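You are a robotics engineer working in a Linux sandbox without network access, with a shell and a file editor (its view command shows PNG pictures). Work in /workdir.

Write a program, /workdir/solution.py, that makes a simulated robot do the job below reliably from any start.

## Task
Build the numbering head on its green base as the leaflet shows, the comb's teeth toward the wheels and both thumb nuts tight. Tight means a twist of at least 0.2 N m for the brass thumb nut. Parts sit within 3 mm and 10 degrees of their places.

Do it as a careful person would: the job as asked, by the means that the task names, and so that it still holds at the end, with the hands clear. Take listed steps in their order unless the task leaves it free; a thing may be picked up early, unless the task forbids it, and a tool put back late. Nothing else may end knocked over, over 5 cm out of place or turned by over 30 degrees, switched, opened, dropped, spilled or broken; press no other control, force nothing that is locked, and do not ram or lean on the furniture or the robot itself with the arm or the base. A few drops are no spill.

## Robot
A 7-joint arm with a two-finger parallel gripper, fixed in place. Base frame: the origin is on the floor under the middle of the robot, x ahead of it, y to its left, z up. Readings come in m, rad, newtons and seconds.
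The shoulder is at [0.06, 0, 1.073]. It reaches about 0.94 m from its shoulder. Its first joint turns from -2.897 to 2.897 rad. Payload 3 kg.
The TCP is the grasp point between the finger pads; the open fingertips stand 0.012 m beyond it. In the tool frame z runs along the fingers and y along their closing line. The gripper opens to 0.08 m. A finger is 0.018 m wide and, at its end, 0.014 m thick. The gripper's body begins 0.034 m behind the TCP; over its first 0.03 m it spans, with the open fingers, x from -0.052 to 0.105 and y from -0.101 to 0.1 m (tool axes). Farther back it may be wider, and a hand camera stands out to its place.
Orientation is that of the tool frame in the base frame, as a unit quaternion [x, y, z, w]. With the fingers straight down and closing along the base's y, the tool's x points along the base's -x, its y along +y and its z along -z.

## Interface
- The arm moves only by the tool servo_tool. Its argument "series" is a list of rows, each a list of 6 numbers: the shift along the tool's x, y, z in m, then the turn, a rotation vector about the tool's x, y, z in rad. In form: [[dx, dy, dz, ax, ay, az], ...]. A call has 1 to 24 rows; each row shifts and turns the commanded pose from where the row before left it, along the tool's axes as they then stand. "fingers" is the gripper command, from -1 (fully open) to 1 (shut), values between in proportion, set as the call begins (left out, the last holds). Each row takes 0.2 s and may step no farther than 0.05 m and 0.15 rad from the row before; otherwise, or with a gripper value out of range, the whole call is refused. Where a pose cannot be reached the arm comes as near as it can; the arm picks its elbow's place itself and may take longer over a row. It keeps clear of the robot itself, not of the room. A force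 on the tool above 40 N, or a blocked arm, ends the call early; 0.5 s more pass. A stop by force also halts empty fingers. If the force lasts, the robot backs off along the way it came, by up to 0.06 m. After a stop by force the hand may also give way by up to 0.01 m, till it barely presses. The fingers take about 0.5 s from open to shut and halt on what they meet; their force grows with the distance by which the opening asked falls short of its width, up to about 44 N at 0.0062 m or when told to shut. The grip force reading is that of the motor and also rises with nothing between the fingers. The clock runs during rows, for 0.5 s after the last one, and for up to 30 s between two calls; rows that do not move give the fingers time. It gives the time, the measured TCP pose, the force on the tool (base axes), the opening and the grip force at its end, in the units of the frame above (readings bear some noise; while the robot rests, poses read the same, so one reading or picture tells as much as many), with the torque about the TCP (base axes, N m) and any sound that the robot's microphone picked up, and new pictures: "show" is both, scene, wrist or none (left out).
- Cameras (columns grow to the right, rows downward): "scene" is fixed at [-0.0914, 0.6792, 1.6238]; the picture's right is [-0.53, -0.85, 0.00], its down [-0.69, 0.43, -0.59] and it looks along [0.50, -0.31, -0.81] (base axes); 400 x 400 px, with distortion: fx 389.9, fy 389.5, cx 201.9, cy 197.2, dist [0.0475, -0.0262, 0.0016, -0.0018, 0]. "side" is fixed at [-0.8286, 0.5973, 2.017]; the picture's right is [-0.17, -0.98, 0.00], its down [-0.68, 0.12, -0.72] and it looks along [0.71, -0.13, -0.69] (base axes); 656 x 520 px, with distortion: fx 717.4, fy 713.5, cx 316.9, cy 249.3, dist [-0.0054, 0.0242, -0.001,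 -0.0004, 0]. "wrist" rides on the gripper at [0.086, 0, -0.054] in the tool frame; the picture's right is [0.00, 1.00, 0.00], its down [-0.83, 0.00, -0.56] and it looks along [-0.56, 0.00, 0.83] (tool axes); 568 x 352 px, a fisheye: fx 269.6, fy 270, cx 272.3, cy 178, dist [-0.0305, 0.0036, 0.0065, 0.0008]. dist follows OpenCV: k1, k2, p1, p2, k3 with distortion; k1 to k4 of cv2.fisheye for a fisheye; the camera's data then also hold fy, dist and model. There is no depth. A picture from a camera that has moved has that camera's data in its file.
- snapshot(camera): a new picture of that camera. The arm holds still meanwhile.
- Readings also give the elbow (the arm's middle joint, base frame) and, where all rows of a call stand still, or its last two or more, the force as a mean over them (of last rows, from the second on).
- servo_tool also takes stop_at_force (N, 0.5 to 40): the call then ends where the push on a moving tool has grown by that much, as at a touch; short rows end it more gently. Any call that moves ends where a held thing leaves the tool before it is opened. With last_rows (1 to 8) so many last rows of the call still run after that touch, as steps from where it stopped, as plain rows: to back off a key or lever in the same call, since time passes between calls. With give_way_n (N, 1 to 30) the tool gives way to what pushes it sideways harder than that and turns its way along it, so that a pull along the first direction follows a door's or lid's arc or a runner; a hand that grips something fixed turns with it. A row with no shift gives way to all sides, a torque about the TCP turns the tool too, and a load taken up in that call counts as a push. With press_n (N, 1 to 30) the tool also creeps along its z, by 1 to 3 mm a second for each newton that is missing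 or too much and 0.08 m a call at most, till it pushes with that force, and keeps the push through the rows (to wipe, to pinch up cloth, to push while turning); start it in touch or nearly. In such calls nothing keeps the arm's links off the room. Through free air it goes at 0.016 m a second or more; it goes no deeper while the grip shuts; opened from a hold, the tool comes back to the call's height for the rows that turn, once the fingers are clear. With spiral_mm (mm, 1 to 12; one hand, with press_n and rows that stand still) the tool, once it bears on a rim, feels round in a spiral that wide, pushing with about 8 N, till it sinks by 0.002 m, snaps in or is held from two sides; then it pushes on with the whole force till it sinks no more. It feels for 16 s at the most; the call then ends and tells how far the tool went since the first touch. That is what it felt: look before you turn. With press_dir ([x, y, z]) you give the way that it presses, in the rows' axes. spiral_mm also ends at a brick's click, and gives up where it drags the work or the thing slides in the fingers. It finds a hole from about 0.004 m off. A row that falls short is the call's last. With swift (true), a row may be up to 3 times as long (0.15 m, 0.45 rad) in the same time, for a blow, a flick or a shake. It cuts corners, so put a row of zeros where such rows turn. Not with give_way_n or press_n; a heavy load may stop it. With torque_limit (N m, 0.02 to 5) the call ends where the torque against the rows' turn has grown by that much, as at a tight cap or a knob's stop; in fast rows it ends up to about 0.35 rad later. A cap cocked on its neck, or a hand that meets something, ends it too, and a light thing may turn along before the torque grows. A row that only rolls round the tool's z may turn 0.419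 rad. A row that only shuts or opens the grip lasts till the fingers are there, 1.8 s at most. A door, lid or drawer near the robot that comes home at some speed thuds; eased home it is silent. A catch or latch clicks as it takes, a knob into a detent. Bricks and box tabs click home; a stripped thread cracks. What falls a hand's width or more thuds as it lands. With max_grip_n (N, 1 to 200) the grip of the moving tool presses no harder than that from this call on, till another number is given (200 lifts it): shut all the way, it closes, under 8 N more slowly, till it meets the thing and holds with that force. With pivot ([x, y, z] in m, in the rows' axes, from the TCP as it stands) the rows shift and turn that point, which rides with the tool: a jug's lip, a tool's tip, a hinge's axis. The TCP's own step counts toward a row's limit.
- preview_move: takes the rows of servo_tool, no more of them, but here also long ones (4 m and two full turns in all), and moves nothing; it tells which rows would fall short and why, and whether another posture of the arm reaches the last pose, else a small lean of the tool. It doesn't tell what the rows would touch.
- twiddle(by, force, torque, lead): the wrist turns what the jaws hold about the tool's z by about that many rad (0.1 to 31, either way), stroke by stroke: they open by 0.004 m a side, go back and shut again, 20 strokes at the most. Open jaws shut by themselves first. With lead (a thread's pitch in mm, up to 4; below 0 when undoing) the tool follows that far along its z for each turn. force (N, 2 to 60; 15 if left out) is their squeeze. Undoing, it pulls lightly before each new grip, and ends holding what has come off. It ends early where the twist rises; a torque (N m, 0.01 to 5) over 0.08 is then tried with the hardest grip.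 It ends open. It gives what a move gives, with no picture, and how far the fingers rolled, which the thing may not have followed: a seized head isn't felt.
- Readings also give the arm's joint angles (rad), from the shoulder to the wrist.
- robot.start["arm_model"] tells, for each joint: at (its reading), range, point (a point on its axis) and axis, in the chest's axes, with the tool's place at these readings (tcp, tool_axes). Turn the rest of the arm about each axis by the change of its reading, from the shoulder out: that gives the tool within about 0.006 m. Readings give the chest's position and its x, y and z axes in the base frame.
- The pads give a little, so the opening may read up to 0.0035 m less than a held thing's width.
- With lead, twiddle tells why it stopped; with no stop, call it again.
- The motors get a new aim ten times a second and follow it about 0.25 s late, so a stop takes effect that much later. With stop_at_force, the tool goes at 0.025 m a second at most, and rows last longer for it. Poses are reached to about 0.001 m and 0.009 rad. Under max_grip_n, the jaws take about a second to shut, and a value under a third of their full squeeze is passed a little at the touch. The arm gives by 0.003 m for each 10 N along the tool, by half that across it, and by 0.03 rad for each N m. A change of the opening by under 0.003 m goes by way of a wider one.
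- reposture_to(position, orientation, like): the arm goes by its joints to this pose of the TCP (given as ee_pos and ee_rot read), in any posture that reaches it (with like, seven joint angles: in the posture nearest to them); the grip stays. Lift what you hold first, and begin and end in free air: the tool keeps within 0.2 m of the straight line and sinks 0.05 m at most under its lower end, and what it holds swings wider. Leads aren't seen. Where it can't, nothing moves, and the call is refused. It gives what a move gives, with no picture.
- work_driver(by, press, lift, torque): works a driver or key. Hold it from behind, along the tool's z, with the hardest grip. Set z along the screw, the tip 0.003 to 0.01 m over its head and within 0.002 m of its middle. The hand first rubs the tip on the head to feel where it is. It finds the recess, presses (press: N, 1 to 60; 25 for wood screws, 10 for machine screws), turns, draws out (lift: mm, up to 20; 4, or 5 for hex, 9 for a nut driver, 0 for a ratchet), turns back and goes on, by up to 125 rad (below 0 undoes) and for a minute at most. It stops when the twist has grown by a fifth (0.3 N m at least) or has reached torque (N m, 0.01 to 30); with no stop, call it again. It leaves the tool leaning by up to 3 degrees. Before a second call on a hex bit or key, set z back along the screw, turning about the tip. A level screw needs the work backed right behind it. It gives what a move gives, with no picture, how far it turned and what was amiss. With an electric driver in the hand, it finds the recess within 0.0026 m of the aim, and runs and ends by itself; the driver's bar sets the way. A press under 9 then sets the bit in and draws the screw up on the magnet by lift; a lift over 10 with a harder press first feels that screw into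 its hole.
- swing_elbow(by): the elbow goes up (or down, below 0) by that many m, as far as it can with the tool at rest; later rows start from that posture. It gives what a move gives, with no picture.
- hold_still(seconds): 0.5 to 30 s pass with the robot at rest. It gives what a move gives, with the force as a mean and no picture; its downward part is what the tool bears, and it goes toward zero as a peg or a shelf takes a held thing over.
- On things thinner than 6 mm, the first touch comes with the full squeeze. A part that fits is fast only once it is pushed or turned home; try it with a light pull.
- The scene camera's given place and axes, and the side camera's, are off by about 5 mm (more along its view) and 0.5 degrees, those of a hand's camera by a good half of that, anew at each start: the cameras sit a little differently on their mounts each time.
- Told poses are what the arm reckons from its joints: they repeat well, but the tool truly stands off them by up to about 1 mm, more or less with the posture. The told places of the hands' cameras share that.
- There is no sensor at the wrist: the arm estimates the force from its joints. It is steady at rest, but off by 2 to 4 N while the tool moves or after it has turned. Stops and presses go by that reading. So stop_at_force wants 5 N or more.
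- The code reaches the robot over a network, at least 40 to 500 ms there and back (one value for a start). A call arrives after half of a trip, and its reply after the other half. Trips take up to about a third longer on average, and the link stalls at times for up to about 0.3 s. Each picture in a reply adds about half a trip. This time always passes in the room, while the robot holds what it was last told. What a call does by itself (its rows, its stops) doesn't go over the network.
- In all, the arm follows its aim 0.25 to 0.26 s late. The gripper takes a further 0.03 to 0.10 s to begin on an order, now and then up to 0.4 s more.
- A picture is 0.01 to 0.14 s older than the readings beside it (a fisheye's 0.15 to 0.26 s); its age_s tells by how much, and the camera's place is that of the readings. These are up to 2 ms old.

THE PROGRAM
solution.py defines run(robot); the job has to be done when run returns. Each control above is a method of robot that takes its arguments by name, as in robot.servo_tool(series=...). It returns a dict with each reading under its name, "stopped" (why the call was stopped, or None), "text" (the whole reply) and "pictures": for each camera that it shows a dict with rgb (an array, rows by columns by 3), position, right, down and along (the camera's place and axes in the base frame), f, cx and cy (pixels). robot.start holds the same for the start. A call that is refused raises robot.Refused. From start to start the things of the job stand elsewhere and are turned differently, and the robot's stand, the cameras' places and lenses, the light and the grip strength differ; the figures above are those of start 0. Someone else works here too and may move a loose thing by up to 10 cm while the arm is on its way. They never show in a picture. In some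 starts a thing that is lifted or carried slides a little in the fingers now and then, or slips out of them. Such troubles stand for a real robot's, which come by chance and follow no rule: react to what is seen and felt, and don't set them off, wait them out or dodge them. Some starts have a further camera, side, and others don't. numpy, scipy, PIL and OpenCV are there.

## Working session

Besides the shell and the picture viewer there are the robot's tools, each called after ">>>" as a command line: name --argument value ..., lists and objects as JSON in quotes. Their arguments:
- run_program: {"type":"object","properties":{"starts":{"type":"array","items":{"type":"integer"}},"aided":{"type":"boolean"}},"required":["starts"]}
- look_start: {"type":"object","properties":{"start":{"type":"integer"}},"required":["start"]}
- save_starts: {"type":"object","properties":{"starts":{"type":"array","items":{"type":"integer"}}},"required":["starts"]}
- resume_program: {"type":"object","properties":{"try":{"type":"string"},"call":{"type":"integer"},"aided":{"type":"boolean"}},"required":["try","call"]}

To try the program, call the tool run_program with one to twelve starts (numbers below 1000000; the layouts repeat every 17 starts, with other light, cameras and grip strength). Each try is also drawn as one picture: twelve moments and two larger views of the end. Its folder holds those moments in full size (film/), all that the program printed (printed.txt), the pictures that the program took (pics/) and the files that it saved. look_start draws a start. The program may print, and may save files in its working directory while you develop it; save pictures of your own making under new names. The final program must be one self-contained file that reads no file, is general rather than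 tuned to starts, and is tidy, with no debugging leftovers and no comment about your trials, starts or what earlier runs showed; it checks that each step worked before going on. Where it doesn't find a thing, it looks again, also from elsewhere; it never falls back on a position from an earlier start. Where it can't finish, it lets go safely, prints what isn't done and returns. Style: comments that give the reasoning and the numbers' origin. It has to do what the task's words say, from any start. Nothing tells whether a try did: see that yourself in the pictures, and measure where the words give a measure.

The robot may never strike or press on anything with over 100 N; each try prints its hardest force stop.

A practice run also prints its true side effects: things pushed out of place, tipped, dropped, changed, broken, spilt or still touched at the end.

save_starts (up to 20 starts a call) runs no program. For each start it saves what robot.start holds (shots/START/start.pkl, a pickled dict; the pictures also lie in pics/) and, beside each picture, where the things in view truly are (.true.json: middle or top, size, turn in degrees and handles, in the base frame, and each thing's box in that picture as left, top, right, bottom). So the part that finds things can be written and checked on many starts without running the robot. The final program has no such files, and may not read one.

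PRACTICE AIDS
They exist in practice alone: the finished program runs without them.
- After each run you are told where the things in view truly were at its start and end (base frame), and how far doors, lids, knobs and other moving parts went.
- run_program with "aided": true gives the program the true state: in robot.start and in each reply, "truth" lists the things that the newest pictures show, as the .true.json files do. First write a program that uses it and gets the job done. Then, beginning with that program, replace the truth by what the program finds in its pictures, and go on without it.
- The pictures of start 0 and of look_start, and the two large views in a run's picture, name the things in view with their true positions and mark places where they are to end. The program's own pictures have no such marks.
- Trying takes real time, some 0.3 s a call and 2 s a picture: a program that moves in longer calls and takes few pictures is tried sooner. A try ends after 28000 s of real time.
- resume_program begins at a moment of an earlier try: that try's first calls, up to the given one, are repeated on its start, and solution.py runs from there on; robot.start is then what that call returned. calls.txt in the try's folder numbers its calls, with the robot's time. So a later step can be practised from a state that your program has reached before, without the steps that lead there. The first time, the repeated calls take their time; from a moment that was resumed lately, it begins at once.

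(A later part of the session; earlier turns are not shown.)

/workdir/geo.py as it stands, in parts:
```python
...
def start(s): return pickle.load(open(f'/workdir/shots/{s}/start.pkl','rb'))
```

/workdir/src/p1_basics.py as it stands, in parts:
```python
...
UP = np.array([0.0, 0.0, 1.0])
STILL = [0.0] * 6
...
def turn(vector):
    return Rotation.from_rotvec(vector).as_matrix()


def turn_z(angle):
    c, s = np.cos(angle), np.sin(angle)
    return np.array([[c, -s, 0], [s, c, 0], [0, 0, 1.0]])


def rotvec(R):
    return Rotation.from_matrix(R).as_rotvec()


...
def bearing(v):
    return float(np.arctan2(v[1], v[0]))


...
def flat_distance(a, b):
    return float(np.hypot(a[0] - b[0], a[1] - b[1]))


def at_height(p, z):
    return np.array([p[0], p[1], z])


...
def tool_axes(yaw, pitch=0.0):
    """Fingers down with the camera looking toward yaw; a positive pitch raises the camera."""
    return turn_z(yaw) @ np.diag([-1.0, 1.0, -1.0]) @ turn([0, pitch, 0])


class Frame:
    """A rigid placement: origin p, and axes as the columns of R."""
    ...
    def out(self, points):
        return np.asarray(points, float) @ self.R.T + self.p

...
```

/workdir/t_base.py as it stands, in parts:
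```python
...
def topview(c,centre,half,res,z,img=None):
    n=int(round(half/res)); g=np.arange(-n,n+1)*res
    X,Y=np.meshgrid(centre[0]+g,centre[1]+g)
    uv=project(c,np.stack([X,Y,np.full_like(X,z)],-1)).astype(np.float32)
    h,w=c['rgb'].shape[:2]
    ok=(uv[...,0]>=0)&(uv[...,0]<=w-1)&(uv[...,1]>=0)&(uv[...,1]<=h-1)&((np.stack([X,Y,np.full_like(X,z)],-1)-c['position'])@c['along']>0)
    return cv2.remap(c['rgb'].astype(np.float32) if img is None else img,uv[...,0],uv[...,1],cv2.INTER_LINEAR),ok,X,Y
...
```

```bash
cd /workdir; cat m2.py; cat t_base.py; cat solution.py
```

```text
from geo import *
import sys
from scipy.optimize import least_squares
from scipy.ndimage import map_coordinates, gaussian_filter1d
S=pickle.load(open('runs/006_start0/shots.pkl','rb'))[:18]
if len(sys.argv)>2: S=[S[int(i)] for i in sys.argv[2].split(',')]
A0=np.array([[0,1,0],[-.8268,0,-.5625],[-.5625,0,.8268]]); A0/=np.linalg.norm(A0,axis=1)[:,None]
M0=np.array([0.0862,0,-0.0533])
mode=sys.argv[1]
def tool(r,l):
    c=r['pictures']['wrist']
    Rc=Rot.from_matrix(axes(c).T@A0).as_matrix()
    if mode=='cam': return c['position']-Rc@M0,Rc
    if mode=='tcp': return np.array(l['ee_pos']),Rot.from_quat(l['ee_rot']).as_matrix()
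    if mode=='mix': return np.array(l['ee_pos']),Rc
    if mode=='avg': return (np.array(l['ee_pos'])+c['position']-Rc@M0)/2,Rc
T=[tool(r,l) for t,r,l in S]
def cam(i,d,e=None):
    c=dict(S[i][1]['pictures']['wrist']); p,R=T[i]
    c['position']=p+R@(M0+d[:3])+(0 if e is None else e); c['right'],c['down'],c['along']=A0@Rot.from_rotvec(d[3:6]).as_matrix().T@R.T; return c
names=['x','y','z','yaw','bu','bv','bz','pl','pw','pt','su','rm','rr','sq','gl','gw','gz']
x0=dict(x=.4365,y=.395,z=0.77,yaw=np.radians(135),bu=.06,bv=.036,bz=-0.0039,pl=.058,pw=.016,pt=.006,su=.043,rm=.004,rr=.003,sq=.0043,gl=.072,gw=.048,gz=-.006)
def model(x,C):
    q=dict(zip(names,x)); Rb=Rot.from_euler('z',q['yaw']).as_matrix(); o=np.array([q['x'],q['y'],q['z']])
    e=C; P=[];N=[];K=[]
    def add(p,n,k): P.append(p);N.append(n);K.append(k)
    for su in (-1,1):
        for sv in (-1,1):
            for a in np.arange(12)*np.pi/6:
                n=np.array([np.cos(a),np.sin(a),0]); add(np.array([su*q['bu'],sv*q['bv'],q['bz']])+n*q['sq'],n,0)
    for s in (-1,1):
        for t in np.linspace(-.9,.9,16):
            add([t*q['pl'],s*q['pw'],0],[0,s,0],1)
        for t in np.linspace(-.8,.8,7):
            add([s*q['pl'],t*q['pw'],0],[s,0,0],1)
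    for u,r in ((0,q['rm']),(-q['su'],q['rr'])):
        d=e[:2]-[u,0]; D=np.linalg.norm(d)
        if np.hypot(e[0]+(0.043 if u else 0),e[1])<0.05: continue
        n=np.array([-d[1],d[0],0])/D
        for s in (-1,1):
            for h in np.linspace(0.01,0.066,12): add(np.array([u,0,h])+s*n*r,s*n,2)
    return np.array(P)@Rb.T+o,np.array(N,float)@Rb.T,np.array(K)
W={0:np.array([1,0,0]),1:np.array([1,0,0]),3:np.array([0,0,-1])}
def search(c,P,N,K,rng):
    uv=project(c,P); tan=np.cross(N,[0,0,1.]); tan[K==2]=[0,0,1]
    t=project(c,P+tan*1e-4)-uv; n=np.c_[t[:,1],-t[:,0]]; n/=np.linalg.norm(n,axis=1)[:,None]
    n*=np.sign(np.sum(n*(project(c,P+N*1e-4)-uv),1))[:,None]
    s=np.arange(-rng-2,rng+2.01,0.25); pts=uv[:,None]+n[:,None]*s[None,:,None]
    prof=cv2.remap(c['rgb'].astype(np.float32),pts[...,0].astype(np.float32),pts[...,1].astype(np.float32),cv2.INTER_CUBIC)
    g=-gaussian_filter1d(prof,2.5,axis=1,order=1)*4
    m=np.zeros(g.shape[:2])
    for k in range(4): m[K==k]=g[K==k]@W[k] if k in W else np.linalg.norm(g[K==k],axis=2)
    mm=m.copy(); mm[:,:8]=0; mm[:,-8:]=0; j=np.clip(mm.argmax(1),1,len(s)-2); r=np.arange(len(j))
    a,b,cc=m[r,j-1],m[r,j],m[r,j+1]; off=s[j]+0.25*np.clip(.5*(a-cc)/np.minimum(a-2*b+cc,-1e-6),-1,1)
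    return uv+n*off[:,None],n,(b>4)&(b>=a)&(b>=cc)
d=np.array([0,-.002,0,0,0,0.]); x=np.array([x0[n] for n in names]); nv=len(S); E=np.zeros((nv,3))
for it,rng in enumerate((6,4,2.5,2,2,2,2)):
    obs=[]; Cs=[]
    for i in range(nv):
        c=cam(i,d,E[i]); Cs.append(Rot.from_euler('z',x[3]).as_matrix().T@(c['position']-x[:3])); P,N,K=model(x,Cs[-1]); obs.append(search(c,P,N,K,rng)+(K,))
    free=it>=2
    def res(v):
        d=v[:6]; x=v[6:6+len(names)]; r=[]
        for i in range(nv):
            e=v[6+len(names)+3*i:][:3] if free else None
            c=cam(i,d,e); P,N,K=model(x,Cs[i]); f,n,ok,_=obs[i]
            r.append((np.sum((project(c,P)-f)*n,1))[ok])
        return np.concatenate(r)
    v=np.r_[d,x,E.ravel()] if free else np.r_[d,x]
    v0=np.r_[np.zeros(6),[x0[n] for n in names],np.zeros(3*nv)][:len(v)]
    sg=np.r_[[.003]*3,[.005]*3,[.02 if n in ('x','y','z','yaw') else .0005 if n in ('sq','rm','rr') else 1e-6 for n in names],[.0003]*(3*nv)][:len(v)]
    r0=res(v); J=np.array([(res(v+1e-6*np.eye(len(v))[k])-r0)/1e-6 for k in range(len(v))]).T
    dv=np.zeros(len(v))
    for k in range(15):
        r=r0+J@dv; w=1/(1+(r/(0.2*rng))**2)/0.5**2
        dv=-np.linalg.solve(J.T@(J*w[:,None])+np.diag(1/sg**2),J.T@(w*r0)+(v-v0)/sg**2)
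    v=v+dv; d=v[:6]; x=v[6:6+len(names)]
    if free: E=v[6+len(names):].reshape(-1,3)
    if it==6: print(it,(x[:4]*1e3).round(2),'tcp in cam',(A0@Rot.from_rotvec(d[3:6]).as_matrix().T@-(M0+d[:3])*1e3).round(2),np.median(abs(r)).round(3),(d*1e3).round(2))
    if it in (): print({n:round(v*1e3,2) for n,v in zip(names,x.tolist())})
np.set_printoptions(linewidth=200,suppress=True)
print('   E rms',(E*1e3).std(0).round(2))
pickle.dump((d,x,E,[cam(i,d,E[i]) for i in range(nv)]),open(f'cal_{mode}.pkl','wb'))
from geo import *
import time
def topview(c,centre,half,res,z,img=None):
    n=int(round(half/res)); g=np.arange(-n,n+1)*res
    X,Y=np.meshgrid(centre[0]+g,centre[1]+g)
    uv=project(c,np.stack([X,Y,np.full_like(X,z)],-1)).astype(np.float32)
    h,w=c['rgb'].shape[:2]
    ok=(uv[...,0]>=0)&(uv[...,0]<=w-1)&(uv[...,1]>=0)&(uv[...,1]<=h-1)&((np.stack([X,Y,np.full_like(X,z)],-1)-c['position'])@c['along']>0)
    return cv2.remap(c['rgb'].astype(np.float32) if img is None else img,uv[...,0],uv[...,1],cv2.INTER_LINEAR),ok,X,Y
def find_base(c):
    res=0.004
    im,ok,X,Y=topview(c,(0.2,0.1),0.8,res,0.766)
    L=np.log(im+12)
    red=np.clip((L[...,0]-L[...,1]-0.35)/0.3,0,1)*np.clip((L[...,2]-L[...,1]+0.45)/0.2,0,1)*ok
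    green=np.clip(2*L[...,1]-L[...,0]-L[...,2],-0.1,0.5)*ok*(L[...,0]-L[...,1]<0.1)
    blue=np.clip(L[...,2]-L[...,0],-0.3,0.5)*ok
    g=np.arange(-30,31)*res; U,V=np.meshgrid(g,g); best=[]
    for yaw in np.radians(np.arange(0,180,7.5)):
        u=abs(U*np.cos(yaw)+V*np.sin(yaw)); v=abs(-U*np.sin(yaw)+V*np.cos(yaw))
        bar=(u<0.056)&(v<0.014); rim=(u<0.068)&(v<0.044)&(v>0.02); out=(u<0.095)&(v<0.075)&((u>0.08)|(v>0.06))
        f=lambda a,k: cv2.filter2D(a.astype(np.float32),-1,(k/k.sum()).astype(np.float32))
        s=np.maximum(f(red,bar)-f(red,rim),0)*np.maximum(f(green,rim)-f(green,out),0)
        best.append(s)
    best=np.array(best); k,i,j=np.unravel_index(best.argmax(),best.shape)
    m=best.max(0); sc=m[i,j]; m[np.hypot(X-X[i,j],Y-Y[i,j])<0.08]=0
    return X[i,j],Y[i,j],k*7.5,sc,m.max()
if __name__=='__main__':
  out={}
  for s in range(57):
    st=start(s); r=[find_base(st['pictures'][n]) for n in ('scene','side')]
    out.setdefault(s%17,[]).append(r)
  for k,v in out.items():
    print(k,' | '.join('%.3f %.3f %3.0f %.2f %.2f'%x[0] for x in v),'   side',' | '.join('%.3f %.3f %.2f'%(x[1][0],x[1][1],x[1][3]) for x in v[:2]))
import numpy as np, pickle, time
from scipy.spatial.transform import Rotation as Rot
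CAM=np.array([0.0862,0,-0.0533]); ALONG=np.array([-0.5625,0,0.8268])
def ori(yaw,pitch=0,roll=0):
    return Rot.from_euler('z',yaw,degrees=True).as_matrix()@np.diag([-1.,1,-1])@Rot.from_euler('yx',[pitch,roll],degrees=True).as_matrix()
class Arm:
    def __init__(s,robot):
        s.r=robot; s.last=robot.start; s.shots=[]
    def pose(s): return np.array(s.last['ee_pos']),Rot.from_quat(s.last['ee_rot']).as_matrix()
    def rows(s,p,R,step=0.04,ang=0.13):
        p0,R0=s.pose(); rv=Rot.from_matrix(R0.T@R).as_rotvec()
        n=int(max(1,np.ceil(np.linalg.norm(p-p0)/step),np.ceil(np.linalg.norm(rv)/ang)))
        return [list(map(float,np.r_[(R0@Rot.from_rotvec(rv*i/n).as_matrix()).T@(p-p0)/n,rv/n])) for i in range(n)]
    def go(s,p,R,still=0,**k):
        p=np.array(p,float)
        rows=s.rows(p,R)+[[0]*6]*still
        for i in range(0,len(rows),24):
            s.last=s.r.servo_tool(series=rows[i:i+24],**k)
        s.say('go',p,R)
    def say(s,w,p,R):
        p1,R1=s.pose()
        print(w,np.round(p,4),'err',((p1-p)*1e3).round(1),Rot.from_matrix(R1@R.T).as_rotvec().round(4),s.last['stopped'],s.last['t'],s.last['joint angles'],s.last['wrist_force'],s.last['torque'])
    def snap(s,tag):
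        r=s.r.snapshot(camera='wrist')
        s.shots.append((tag,r,s.last))
        return r
def look(target,R,dist):
    return np.array(target)-R@(CAM+ALONG*dist)
def run(robot):
    a=Arm(robot)
    B=np.array([0.4365,0.395,0.80])
    R=ori(45); p=np.r_[B[:2],0.90]
    a.go([0.42,0.2,1.0],R)
    a.go(p,R)
    for i in range(3):
        a.last=robot.servo_tool(series=[[0]*6]); a.say('zero',p,R)
    a.last=robot.hold_still(seconds=1); a.say('hold',p,R)
    for i in range(4): a.go(p,R)
    for i in range(6):
        a.last=robot.servo_tool(series=[[0.0003,0,0,0,0,0]]); a.say('x.3',p,R)
    for i in range(6):
        a.last=robot.servo_tool(series=[[-0.0003,0,0,0,0,0]]); a.say('-x.3',p,R)
    for i in range(4):
        a.last=robot.servo_tool(series=[[0,0,0.001,0,0,0]]); a.say('z1',p,R)
    for i in range(4):
        a.last=robot.servo_tool(series=[[0,0,0,0,0.004,0]]); a.say('ry',p,R)
    for i,(y,pi,ro,d) in enumerate([(45,0,0,.19),(45,30,0,.2),(45,-20,0,.2),(45,10,25,.2),(45,10,-25,.2),(0,0,0,.19),(-45,0,0,.19),(-45,25,0,.24),(45,20,0,.3),(90,0,0,.19),(135,0,0,.19),(135,25,0,.24),(180,10,0,.2),(225,0,0,.19),(135,0,0,.25),(45,0,0,.16)]):
        R=ori(y,pi,ro); p=look(B,R,d); p[2]=max(p[2],0.89)
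        a.go(p,R,still=2); a.snap(f'c{i}')
        if i<2:
            a.last=robot.hold_still(seconds=1); a.say('hold',p,R); a.snap(f'c{i}b')
    for f in (-0.5,0,0.5,1):
        a.last=robot.servo_tool(series=[[0]*6]*4,fingers=f); print(f,a.last['opening'],a.last['grip_force']); a.snap(f'f{f}')
    print(robot.preview_move(series=[[-0.6,0,0,0,0,0]]))
    pickle.dump(a.shots,open('shots.pkl','wb'))
```

```bash
cd /workdir; cat shots/0/pics/*wrist*.true.json | head -c 2500; ls shots/0 shots/0/pics runs/003_start0 runs/003_start0/pics | head -70; ls view | head -80
```

```text
{"time_s": 0.0, "things": [{"name": "black ratchet", "centre": [0.469, 0.184, 0.763], "size": [0.031, 0.027, 0.004], "yaw": -34.0, "tilt": 0, "foot_top_z": [0.761, 0.765], "box": [394, 118, 411, 135]}, {"name": "steel number wheel", "centre": [0.115, 0.501, 0.765], "size": [0.038, 0.036, 0.008], "yaw": -22.0, "tilt": 0, "foot_top_z": [0.761, 0.769]}, {"name": "black ratchet", "centre": [0.522, 0.148, 0.763], "size": [0.031, 0.027, 0.004], "yaw": -21.0, "tilt": 0, "foot_top_z": [0.761, 0.765], "box": [370, 144, 386, 161]}, {"name": "steel number wheel", "centre": [0.18, 0.475, 0.765], "size": [0.038, 0.036, 0.008], "yaw": 50.0, "tilt": 0, "foot_top_z": [0.761, 0.769], "box": [522, -7, 548, 28]}, {"name": "black ratchet", "centre": [0.575, 0.111, 0.763], "size": [0.031, 0.027, 0.004], "yaw": -8.0, "tilt": 0, "foot_top_z": [0.761, 0.765], "box": [347, 170, 363, 184]}, {"name": "steel number wheel", "centre": [0.245, 0.449, 0.765], "size": [0.038, 0.036, 0.008], "yaw": 122.0, "tilt": 0, "foot_top_z": [0.761, 0.769], "box": [513, 22, 537, 54]}, {"name": "black ratchet", "centre": [0.505, 0.236, 0.763], "size": [0.031, 0.027, 0.004], "yaw": 5.0, "tilt": 0, "foot_top_z": [0.761, 0.765], "box": [414, 138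, 429, 155]}, {"name": "steel number wheel", "centre": [0.141, 0.566, 0.765], "size": [0.038, 0.036, 0.008], "yaw": -166.0, "tilt": 0, "foot_top_z": [0.761, 0.769]}, {"name": "black ratchet", "centre": [0.558, 0.2, 0.763], "size": [0.031, 0.027, 0.004], "yaw": 18.0, "tilt": 0, "foot_top_z": [0.761, 0.765], "box": [393, 162, 406, 177]}, {"name": "steel number wheel", "centre": [0.271, 0.514, 0.765], "size": [0.038, 0.036, 0.008], "yaw": -94.0, "tilt": 0, "foot_top_z": [0.761, 0.769], "box": [529, 43, 550, 72]}, {"name": "brass letter wheel", "centre": [0.206, 0.54, 0.765], "size": [0.038, 0.036, 0.008], "yaw": -22.0, "tilt": 0, "foot_top_z": [0.761, 0.769], "box": [541, 21, 553, 43]}, {"name": "blue pawl comb", "centre": [0.425, 0.75, 0.775], "size": [0.032, 0.02, 0.07], "yaw": 95.0, "tilt": 0, "foot_top_z": [0.74, 0.81], "box": [554, 124, 572, 144]}, {"name": "brass sleeve", "centre": [0.361, 0.338, 0.775], "size": [0.02, 0.02, 0.07], "yaw": 53.0, "tilt": 0, "foot_top_z": [0.74, 0.81], "box": [468, 71, 501, 97]}, {"name": "red top plate", "centre": [0.619, 0.317, 0.759], "size": [0.116, 0.032, 0.006], "yaw": -53.0, "tilt": 0, "foot_top_z": [0.756, 0.762], "box": [411, 174, 458, 211]}, {"name": "brass thumb nut", "centre": [0.478, 0.072, 0.747], "size": [0.027, 0.02runs/003_start0:
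calls.txt
film
film.png
pics
printed.txt
shots.pkl
solution.py

runs/003_start0/pics:
000_scene.json
000_scene.png
000_side.json
000_side.png
000_wrist.json
000_wrist.png
002_wrist.json
002_wrist.png
004_wrist.json
004_wrist.png
007_wrist.json
007_wrist.png
009_wrist.json
009_wrist.png
011_wrist.json
011_wrist.png
013_wrist.json
013_wrist.png
016_wrist.json
016_wrist.png
018_wrist.json
018_wrist.png
020_wrist.json
020_wrist.png
022_wrist.json
022_wrist.png
025_wrist.json
025_wrist.png
027_wrist.json
027_wrist.png
029_wrist.json
029_wrist.png
032_wrist.json
032_wrist.png
034_wrist.json
034_wrist.png
039_wrist.json
039_wrist.png
044_wrist.json
044_wrist.png
050_wrist.json
050_wrist.png
056_wrist.json
056_wrist.png
060_wrist.json
060_wrist.png
065_wrist.json
065_wrist.png
070_wrist.json
070_wrist.png

shots/0:
pics
start.pkl

shots/0/pics:
000_scene.json
000_scene.png
000_scene.true.json
000_side.json
a.png
all0.png
all1.png
all2.png
allw0.png
allw1.png
b.png
c.png
s0_scene.png
s0_side.png
s0_wrist.png
```

View /workdir/start0/pics/000_scene.png

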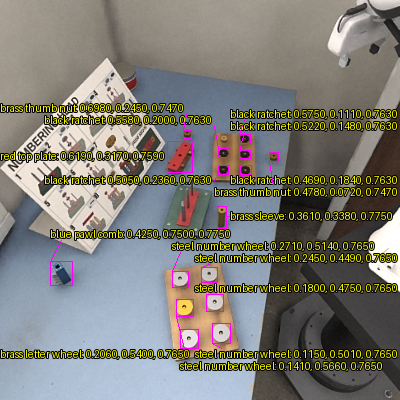

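View /workdir/start0/pics/000_wrist.png

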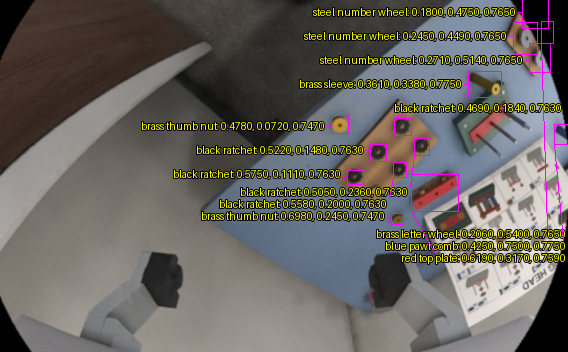

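```bash
cd /workdir; cat > lay.py <<'E'
from geo import *
import matplotlib
E
python3 -c "import matplotlib; print(matplotlib.__version__)"; cat > lay.py <<'E'
from geo import *
from t_base import topview, find_base
import json
ims=[]
for s in range(17):
    st=start(s); c=st['pictures']['scene']
    im,ok,X,Y=topview(c,(0.4,0.4),0.5,0.0025,0.75)
    im=np.ascontiguousarray((im*ok[...,None]).astype(np.uint8)[::-1])
    cv2.putText(im,str(s),(5,25),0,0.9,(255,255,0),2)
    ims.append(im)
ims+= [ims[0]*0]*1
for k in range(2):
    g=np.vstack([np.hstack(ims[k*9+3*r:k*9+3*r+3]) for r in range(3)])
    cv2.imwrite(f'view/lay{k}.png',g[...,::-1])
E
python3 lay.py; python3 - <<'E'
import pickle,cv2,numpy as np
S=pickle.load(open('/workdir/runs/003_start0/shots.pkl','rb'))
print([t for t,_,_ in S])
ims=[r['pictures']['wrist']['rgb'] for t,r,l in S if t in ('wheel','brass','comb','ratchet','plate','nut','sleeve')]
ims=ims[:8]+[ims[0]*0]*(8-len(ims[:8]))
cv2.imwrite('/workdir/view/a.png',np.vstack([np.hstack(ims[2*i:2*i+2]) for i in range(4)])[...,::-1])
E
```

```text
['a', 'leaf0.8_0.25', 'leaf0.5_0.25', 'leaf0.2_0.25', 'leaf0.2_0.53', 'leaf0.5_0.53', 'leaf0.8_0.53', 'leaf0.8_0.8', 'leaf0.5_0.8', 'leaf0.2_0.8', 'base38', 'base-10', 'base-52', 'base80', 'base128', 'wheel', 'brass', 'comb', 'ratchet', 'plate', 'nut', 'sleeve']Traceback (most recent call last):
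  File "<string>", line 1, in <module>
    import matplotlib; print(matplotlib.__version__)
    ^^^^^^^^^^^^^^^^^
ModuleNotFoundError: No module named 'matplotlib'
```

View /workdir/view/lay0.png

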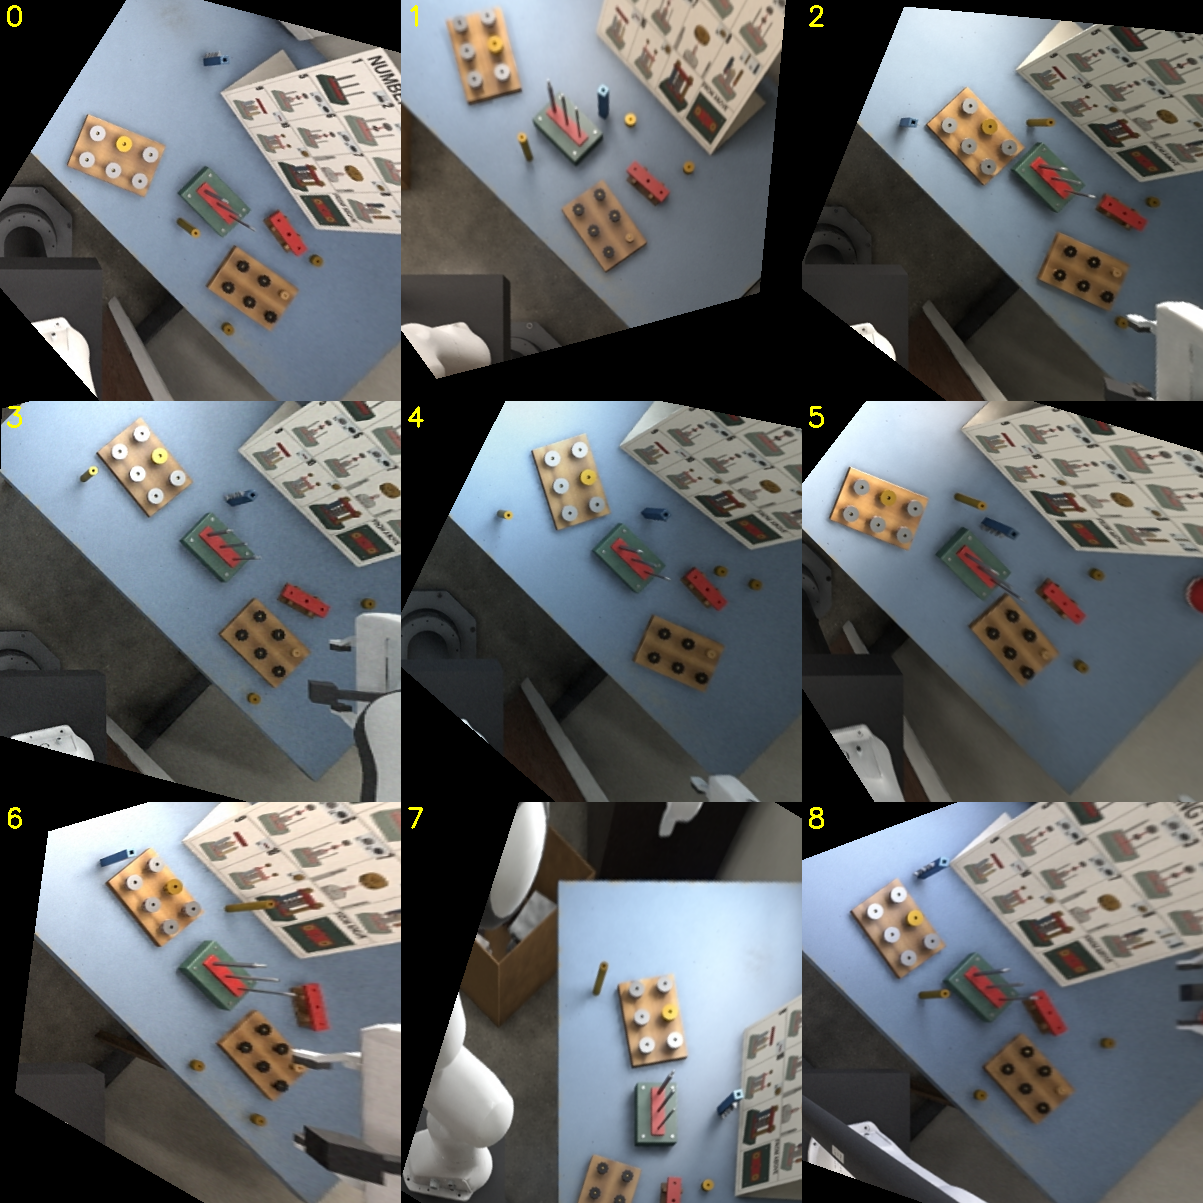

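View /workdir/view/lay1.png

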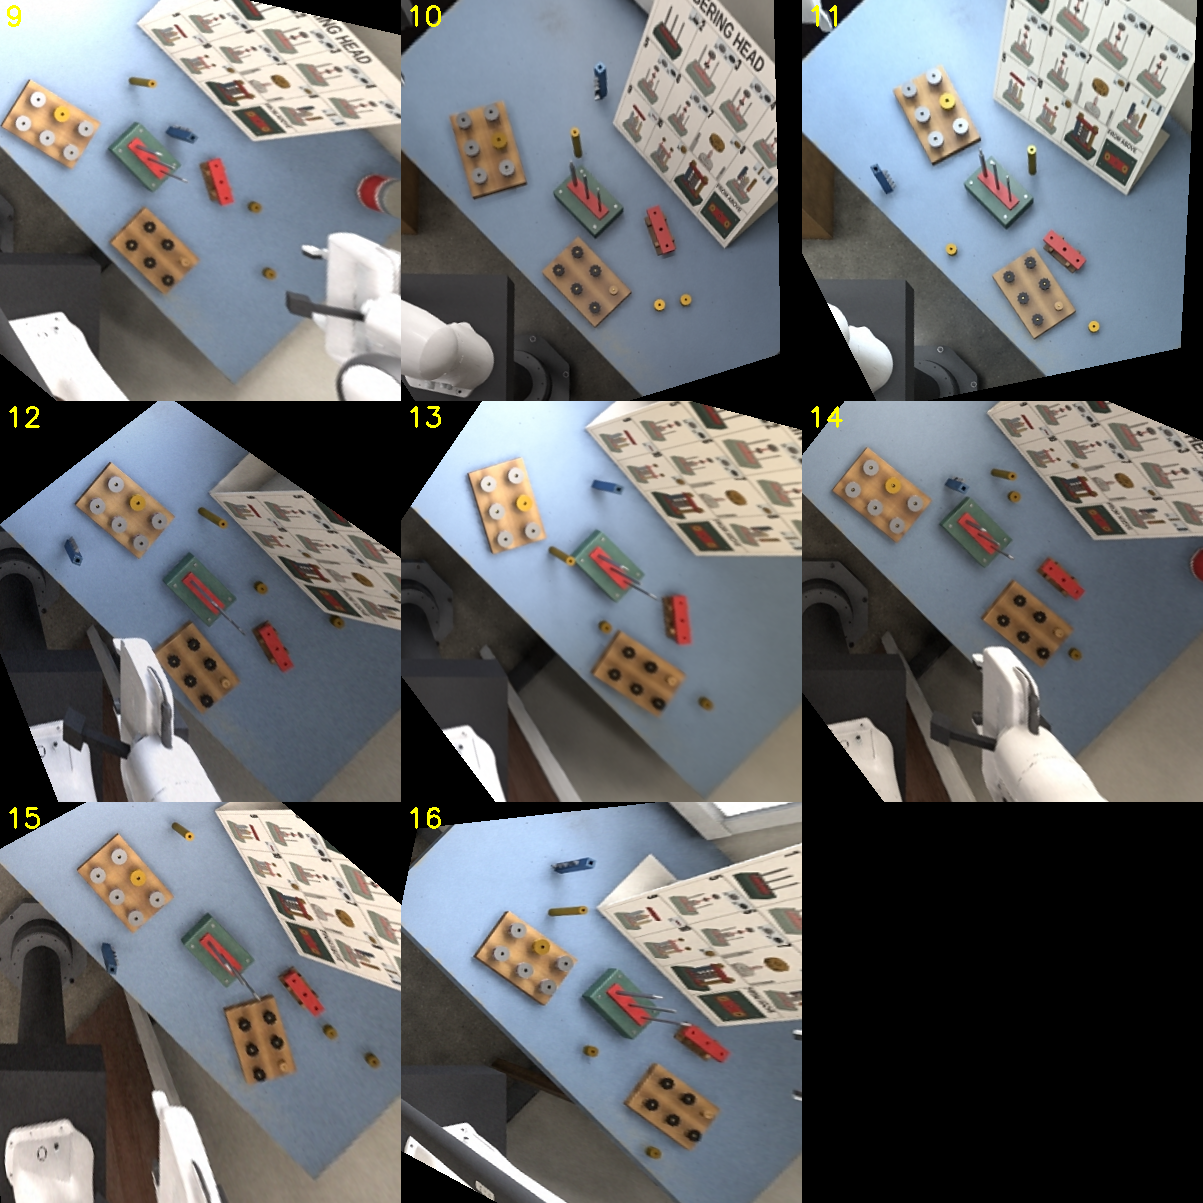

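View /workdir/view/a.png

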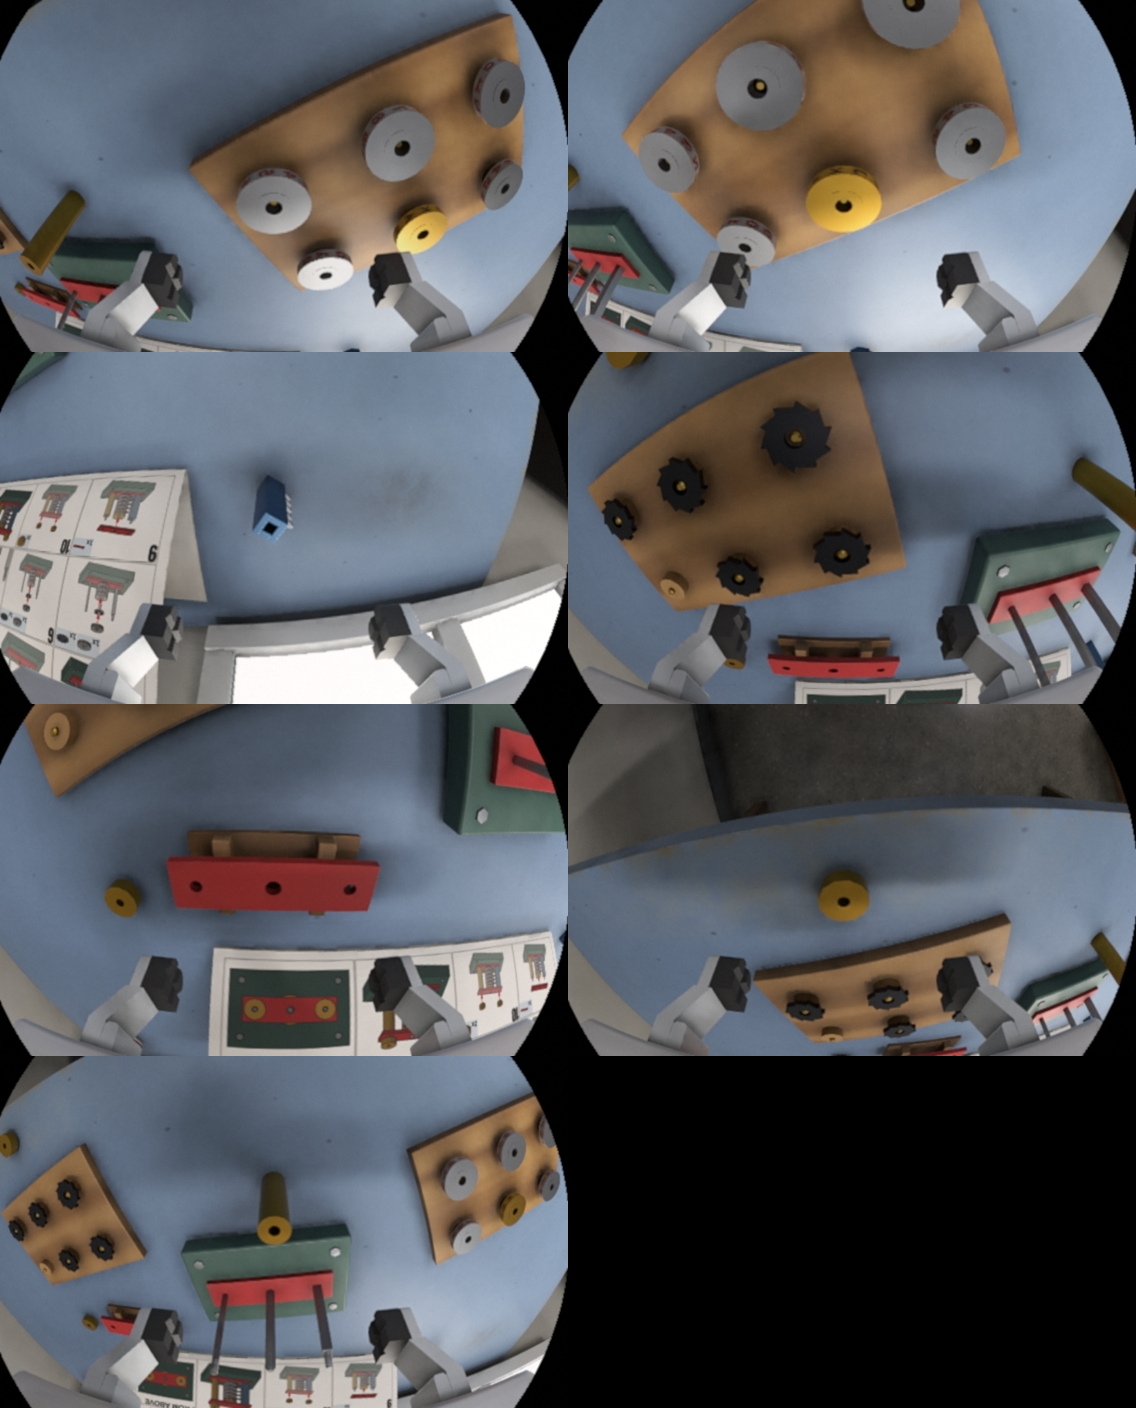

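```bash
cd /workdir; mkdir -p dev; cat > dev/arm0.py <<'E'

import pickle
class Arm:
    def __init__(self, robot):
        self.robot, self.now = robot, robot.start
        self.aim = self.pose
        self.shots=[]
        self.truth=robot.start.get('truth')
    @property
    def pose(self):
        return Frame(self.now["ee_pos"], Rotation.from_quat(self.now["ee_rot"]).as_matrix())
    def go(self, goal, step=0.045, still=0, tag='go', **options):
        start=self.aim
        spin = rotvec(start.R.T @ goal.R); shift=goal.p-start.p
        n = int(max(1, np.ceil(np.linalg.norm(shift)/step), np.ceil(np.linalg.norm(spin)/0.14)))
        rows=[np.r_[(start.R@turn(spin*i/n)).T@shift/n, spin/n].tolist() for i in range(n)]+[STILL]*still
        for i in range(0,len(rows),24):
            self.now=self.robot.servo_tool(series=rows[i:i+24],**options)
            if self.now['stopped']: break
        p=self.pose
        e=p.p-goal.p; r=rotvec(p.R@goal.R.T)
        if self.now['stopped']: self.aim=p
        else:
            g=0.5 if np.linalg.norm(e)<0.002 else 0.85
            self.aim=Frame(goal.p+g*e, turn(0.5*r)@goal.R)
        self.say(tag,e,r)
    def say(self,tag,e=np.zeros(3),r=np.zeros(3)):
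        n=self.now
        print(tag,'t',n['t'],'p',n['ee_pos'],'e',(e*1e3).round(1),(r*1e3).round(),'F',n['wrist_force'],'op',n['opening'],n['grip_force'],n['stopped'] or '', n.get('sound',''))
    def grip(self,f,rows=3,**k):
        self.now=self.robot.servo_tool(series=[STILL]*rows,fingers=f,**k); self.say('grip')
    def snap(self,tag,cam='wrist'):
        r=self.robot.snapshot(camera=cam); self.shots.append((tag,r,self.now))
        if 'truth' in r: self.truth=r['truth']
        pickle.dump(self.shots,open('shots.pkl','wb'))
        return r
    def near(self,p,rad=0.03):
        for t in self.truth:
            if flat_distance(t['centre'],p)<rad: print('    ',t['name'],t['centre'],t['yaw'],t['tilt'])
def fing(w): return float(1-w/0.04)
BASE=Frame((0.43767,0.39417,0.76997),turn_z(2.3535))
E
cat > dev/t1.py <<'E'
def run(robot):
    a=Arm(robot)
    T=robot.start['truth']
    rat=[t for t in T if 'ratchet' in t['name']]; wh=[t for t in T if 'steel' in t['name']]; br=[t for t in T if 'letter' in t['name']]
    seq=[x for pair in zip(rat,wh) for x in pair]+br
    for k,t in enumerate(seq):
        c=np.array(t['centre']); az=bearing(c-[0.06,0,0]); R=tool_axes(az)
        a.go(Frame(at_height(a.pose.p,0.92),a.aim.R),tag='up') if k else None
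        a.go(Frame(at_height(c,0.92),R),fingers=fing(0.056),tag='over')
        a.go(Frame(at_height(c,0.80),R),still=2,tag='hover')
        if k<2 or k==10: a.snap(f'hover{k}')
        a.go(Frame(c+UP*0.006,R),step=0.015,tag='down')
        a.grip(1,rows=1,**({'max_grip_n':20} if k>=4 else {}))
        if k<2: print(a.now['text'])
        a.go(Frame(at_height(c,0.80),R),step=0.015,tag='lift')
        a.go(Frame(at_height(c,0.90),R),tag='lift')
        R=tool_axes(np.radians(90))
        a.go(Frame(BASE.out([0,0,0.13]),R),tag='carry')
        a.go(Frame(BASE.out([0,0,0.098]),R),step=0.015,still=2,tag='above')
        a.snap(f'above{k}'); a.near(BASE.p)
        a.go(Frame(BASE.out([0,0,max(0.054,0.012*(k//2)+0.004*(k%2)+0.012)]),R),step=0.005,stop_at_force=8,tag='thread')
        if k<2 or a.now['stopped']: print(a.now['text'])
        a.grip(fing(0.05))
        if k<2: print(a.now['text'])
        a.go(Frame(BASE.out([0,0,0.11]),R),step=0.02,still=2,tag='off')
        a.snap(f'off{k}'); a.near(BASE.p)
E
cat src/p1_basics.py dev/arm0.py dev/t1.py > solution.py
```

```text
(no output)
```

>>> run_program --starts '[0]' --aided true

```text
start 0: the program ran to its end; ended at 204 s after 156 calls; force stops 0; side effects: none; picture: runs/007_start0/film.png
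truly, at the start (base frame, m): black ratchet middle [0.469, 0.184, 0.763], turned -34.0 degrees; steel number wheel middle [0.115, 0.501, 0.765], turned -22.0 degrees; black ratchet middle [0.522, 0.148, 0.763], turned -21.0 degrees; steel number wheel middle [0.18, 0.475, 0.765], turned 50.0 degrees; black ratchet middle [0.575, 0.111, 0.763], turned -8.0 degrees; steel number wheel middle [0.245, 0.449, 0.765], turned 122.0 degrees; black ratchet middle [0.505, 0.236, 0.763], turned 5.0 degrees; steel number wheel middle [0.141, 0.566, 0.765], turned -166.0 degrees; black ratchet middle [0.558, 0.2, 0.763], turned 18.0 degrees; steel number wheel middle [0.271, 0.514, 0.765], turned -94.0 degrees; brass letter wheel middle [0.206, 0.54, 0.765], turned -22.0 degrees; blue pawl comb middle [0.425, 0.75, 0.775], turned 95.0 degrees; brass sleeve middle [0.361, 0.338, 0.775], turned 53.0 degrees; red top plate middle [0.619, 0.317, 0.759], turned -53.0 degrees; brass thumb nut middle [0.478, 0.072, 0.747], turned -31.0 degrees; brass thumb nut middle [0.698, 0.245, 0.747], turned -7.0 degrees
truly, at the end (base frame, m): black ratchet middle [0.437, 0.395, 0.772], turned 30.0 degrees; steel number wheel middle [0.437, 0.395, 0.778], turned -16.0 degrees; black ratchet middle [0.437, 0.394, 0.784], turned 52.0 degrees; steel number wheel middle [0.437, 0.394, 0.79], turned 64.0 degrees; black ratchet middle [0.437, 0.394, 0.796], turned 70.0 degrees; steel number wheel middle [0.437, 0.395, 0.802], turned 145.0 degrees; black ratchet middle [0.438, 0.395, 0.808], turned 67.0 degrees; steel number wheel middle [0.437, 0.394, 0.814], turned -159.0 degrees; black ratchet middle [0.437, 0.395, 0.82], turned 91.0 degrees; steel number wheel middle [0.437, 0.395, 0.826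], turned -71.0 degrees; brass letter wheel middle [0.437, 0.394, 0.833], turned -7.0 degrees; blue pawl comb middle [0.425, 0.75, 0.775], turned 95.0 degrees; brass sleeve middle [0.361, 0.338, 0.775], turned 53.0 degrees; red top plate middle [0.619, 0.317, 0.759], turned -53.0 degrees; brass thumb nut middle [0.478, 0.072, 0.747], turned -31.0 degrees; brass thumb nut middle [0.698, 0.245, 0.747], turned -7.0 degrees
lack ratchet [0.437, 0.395, 0.82] 91.0 0
     steel number wheel [0.437, 0.395, 0.826] -71.0 0
up t 187.5 p [0.438, 0.3937, 0.9195] e [ 0.2  0.1 -0.5] [-0.  1.  2.] F [0.1, 1.0, -1.2] op 0.0495 0.1  
over t 189.5 p [0.2057, 0.5402, 0.9198] e [-0.3  0.2 -0.2] [-0. -3. -3.] F [2.2, -1.5, -0.5] op 0.0554 0.1  
hover t 191.1 p [0.2067, 0.5401, 0.7999] e [ 0.7  0.1 -0.1] [ 1. -2.  0.] F [0.1, -1.2, -0.9] op 0.0554 0.1  
down t 192.1 p [0.2062, 0.5401, 0.7708] e [ 0.2  0.1 -0.2] [ 3. -0. -1.] F [1.0, -1.5, 0.2] op 0.0554 0.0  
grip t 194.1 p [0.2061, 0.5401, 0.7709] e [0. 0. 0.] [0. 0. 0.] F [-0.2, -1.4, 0.2] op 0.0373 17.1  
lift t 195.1 p [0.2058, 0.5398, 0.8007] e [-0.2 -0.2  0.7] [ 3. -0. -1.] F [0.4, -0.6, -2.5] op 0.0373 17.1  
lift t 196.2 p [0.2059, 0.5404, 0.8993] e [-0.1  0.4 -0.7] [-0. -3. -1.] F [0.5, -0.4, -2.4] op 0.0373 16.6  
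carry t 198.2 p [0.4381, 0.3945, 0.9002] e [0.4 0.3 0.2] [0. 3. 3.] F [0.2, -0.5, -1.5] op 0.0373 16.9  
above t 199.8 p [0.4372, 0.3949, 0.8679] e [-0.5  0.7 -0.1] [0. 3. 0.] F [2.0, 0.0, -0.9] op 0.0373 16.8  
     black ratchet [0.437, 0.395, 0.772] 30.0 0
     steel number wheel [0.437, 0.395, 0.778] -16.0 0
     black ratchet [0.437, 0.394, 0.784] 52.0 0
     steel number wheel [0.437, 0.394, 0.79] 64.0 0
     black ratchet [0.437, 0.394, 0.796] 70.0 0
     steel number wheel [0.437, 0.395, 0.802] 145.0 0
     black ratchet [0.438, 0.395, 0.808] 67.0 0
     steel number wheel [0.437, 0.394, 0.814] -159.0 0
     black ratchet [0.437, 0.395, 0.82] 91.0 0
     steel number wheel [0.437, 0.395, 0.826] -71.0 0
     brass letter wheel [0.437, 0.395, 0.862] -7.0 0
thread t 201.6 p [0.4376, 0.3934, 0.8422] e [-0.1 -0.8  0.2] [0. 3. 3.] F [-2.3, 0.1, 0.8] op 0.0373 16.5  
grip t 203.0 p [0.4375, 0.3935, 0.8422] e [0. 0. 0.] [0. 0. 0.] F [-2.5, -0.3, -0.6] op 0.0502 0.1  
off t 204.4 p [0.4371, 0.3942, 0.8797] e [-0.6  0.  -0.3] [-6. -6.  0.] F [-2.0, -0.4, -1.6] op 0.0502 0.0  
     black ratchet [0.437, 0.395, 0.772] 30.0 0
     steel number wheel [0.437, 0.395, 0.778] -16.0 0
     black ratchet [0.437, 0.394, 0.784] 52.0 0
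     steel number wheel [0.437, 0.394, 0.79] 64.0 0
     black ratchet [0.437, 0.394, 0.796] 70.0 0
     steel number wheel [0.437, 0.395, 0.802] 145.0 0
     black ratchet [0.438, 0.395, 0.808] 67.0 0
     steel number wheel [0.437, 0.394, 0.814] -159.0 0
     black ratchet [0.437, 0.395, 0.82] 91.0 0
     steel number wheel [0.437, 0.395, 0.826] -71.0 0
     brass letter wheel [0.437, 0.394, 0.833] -7.0 0
```

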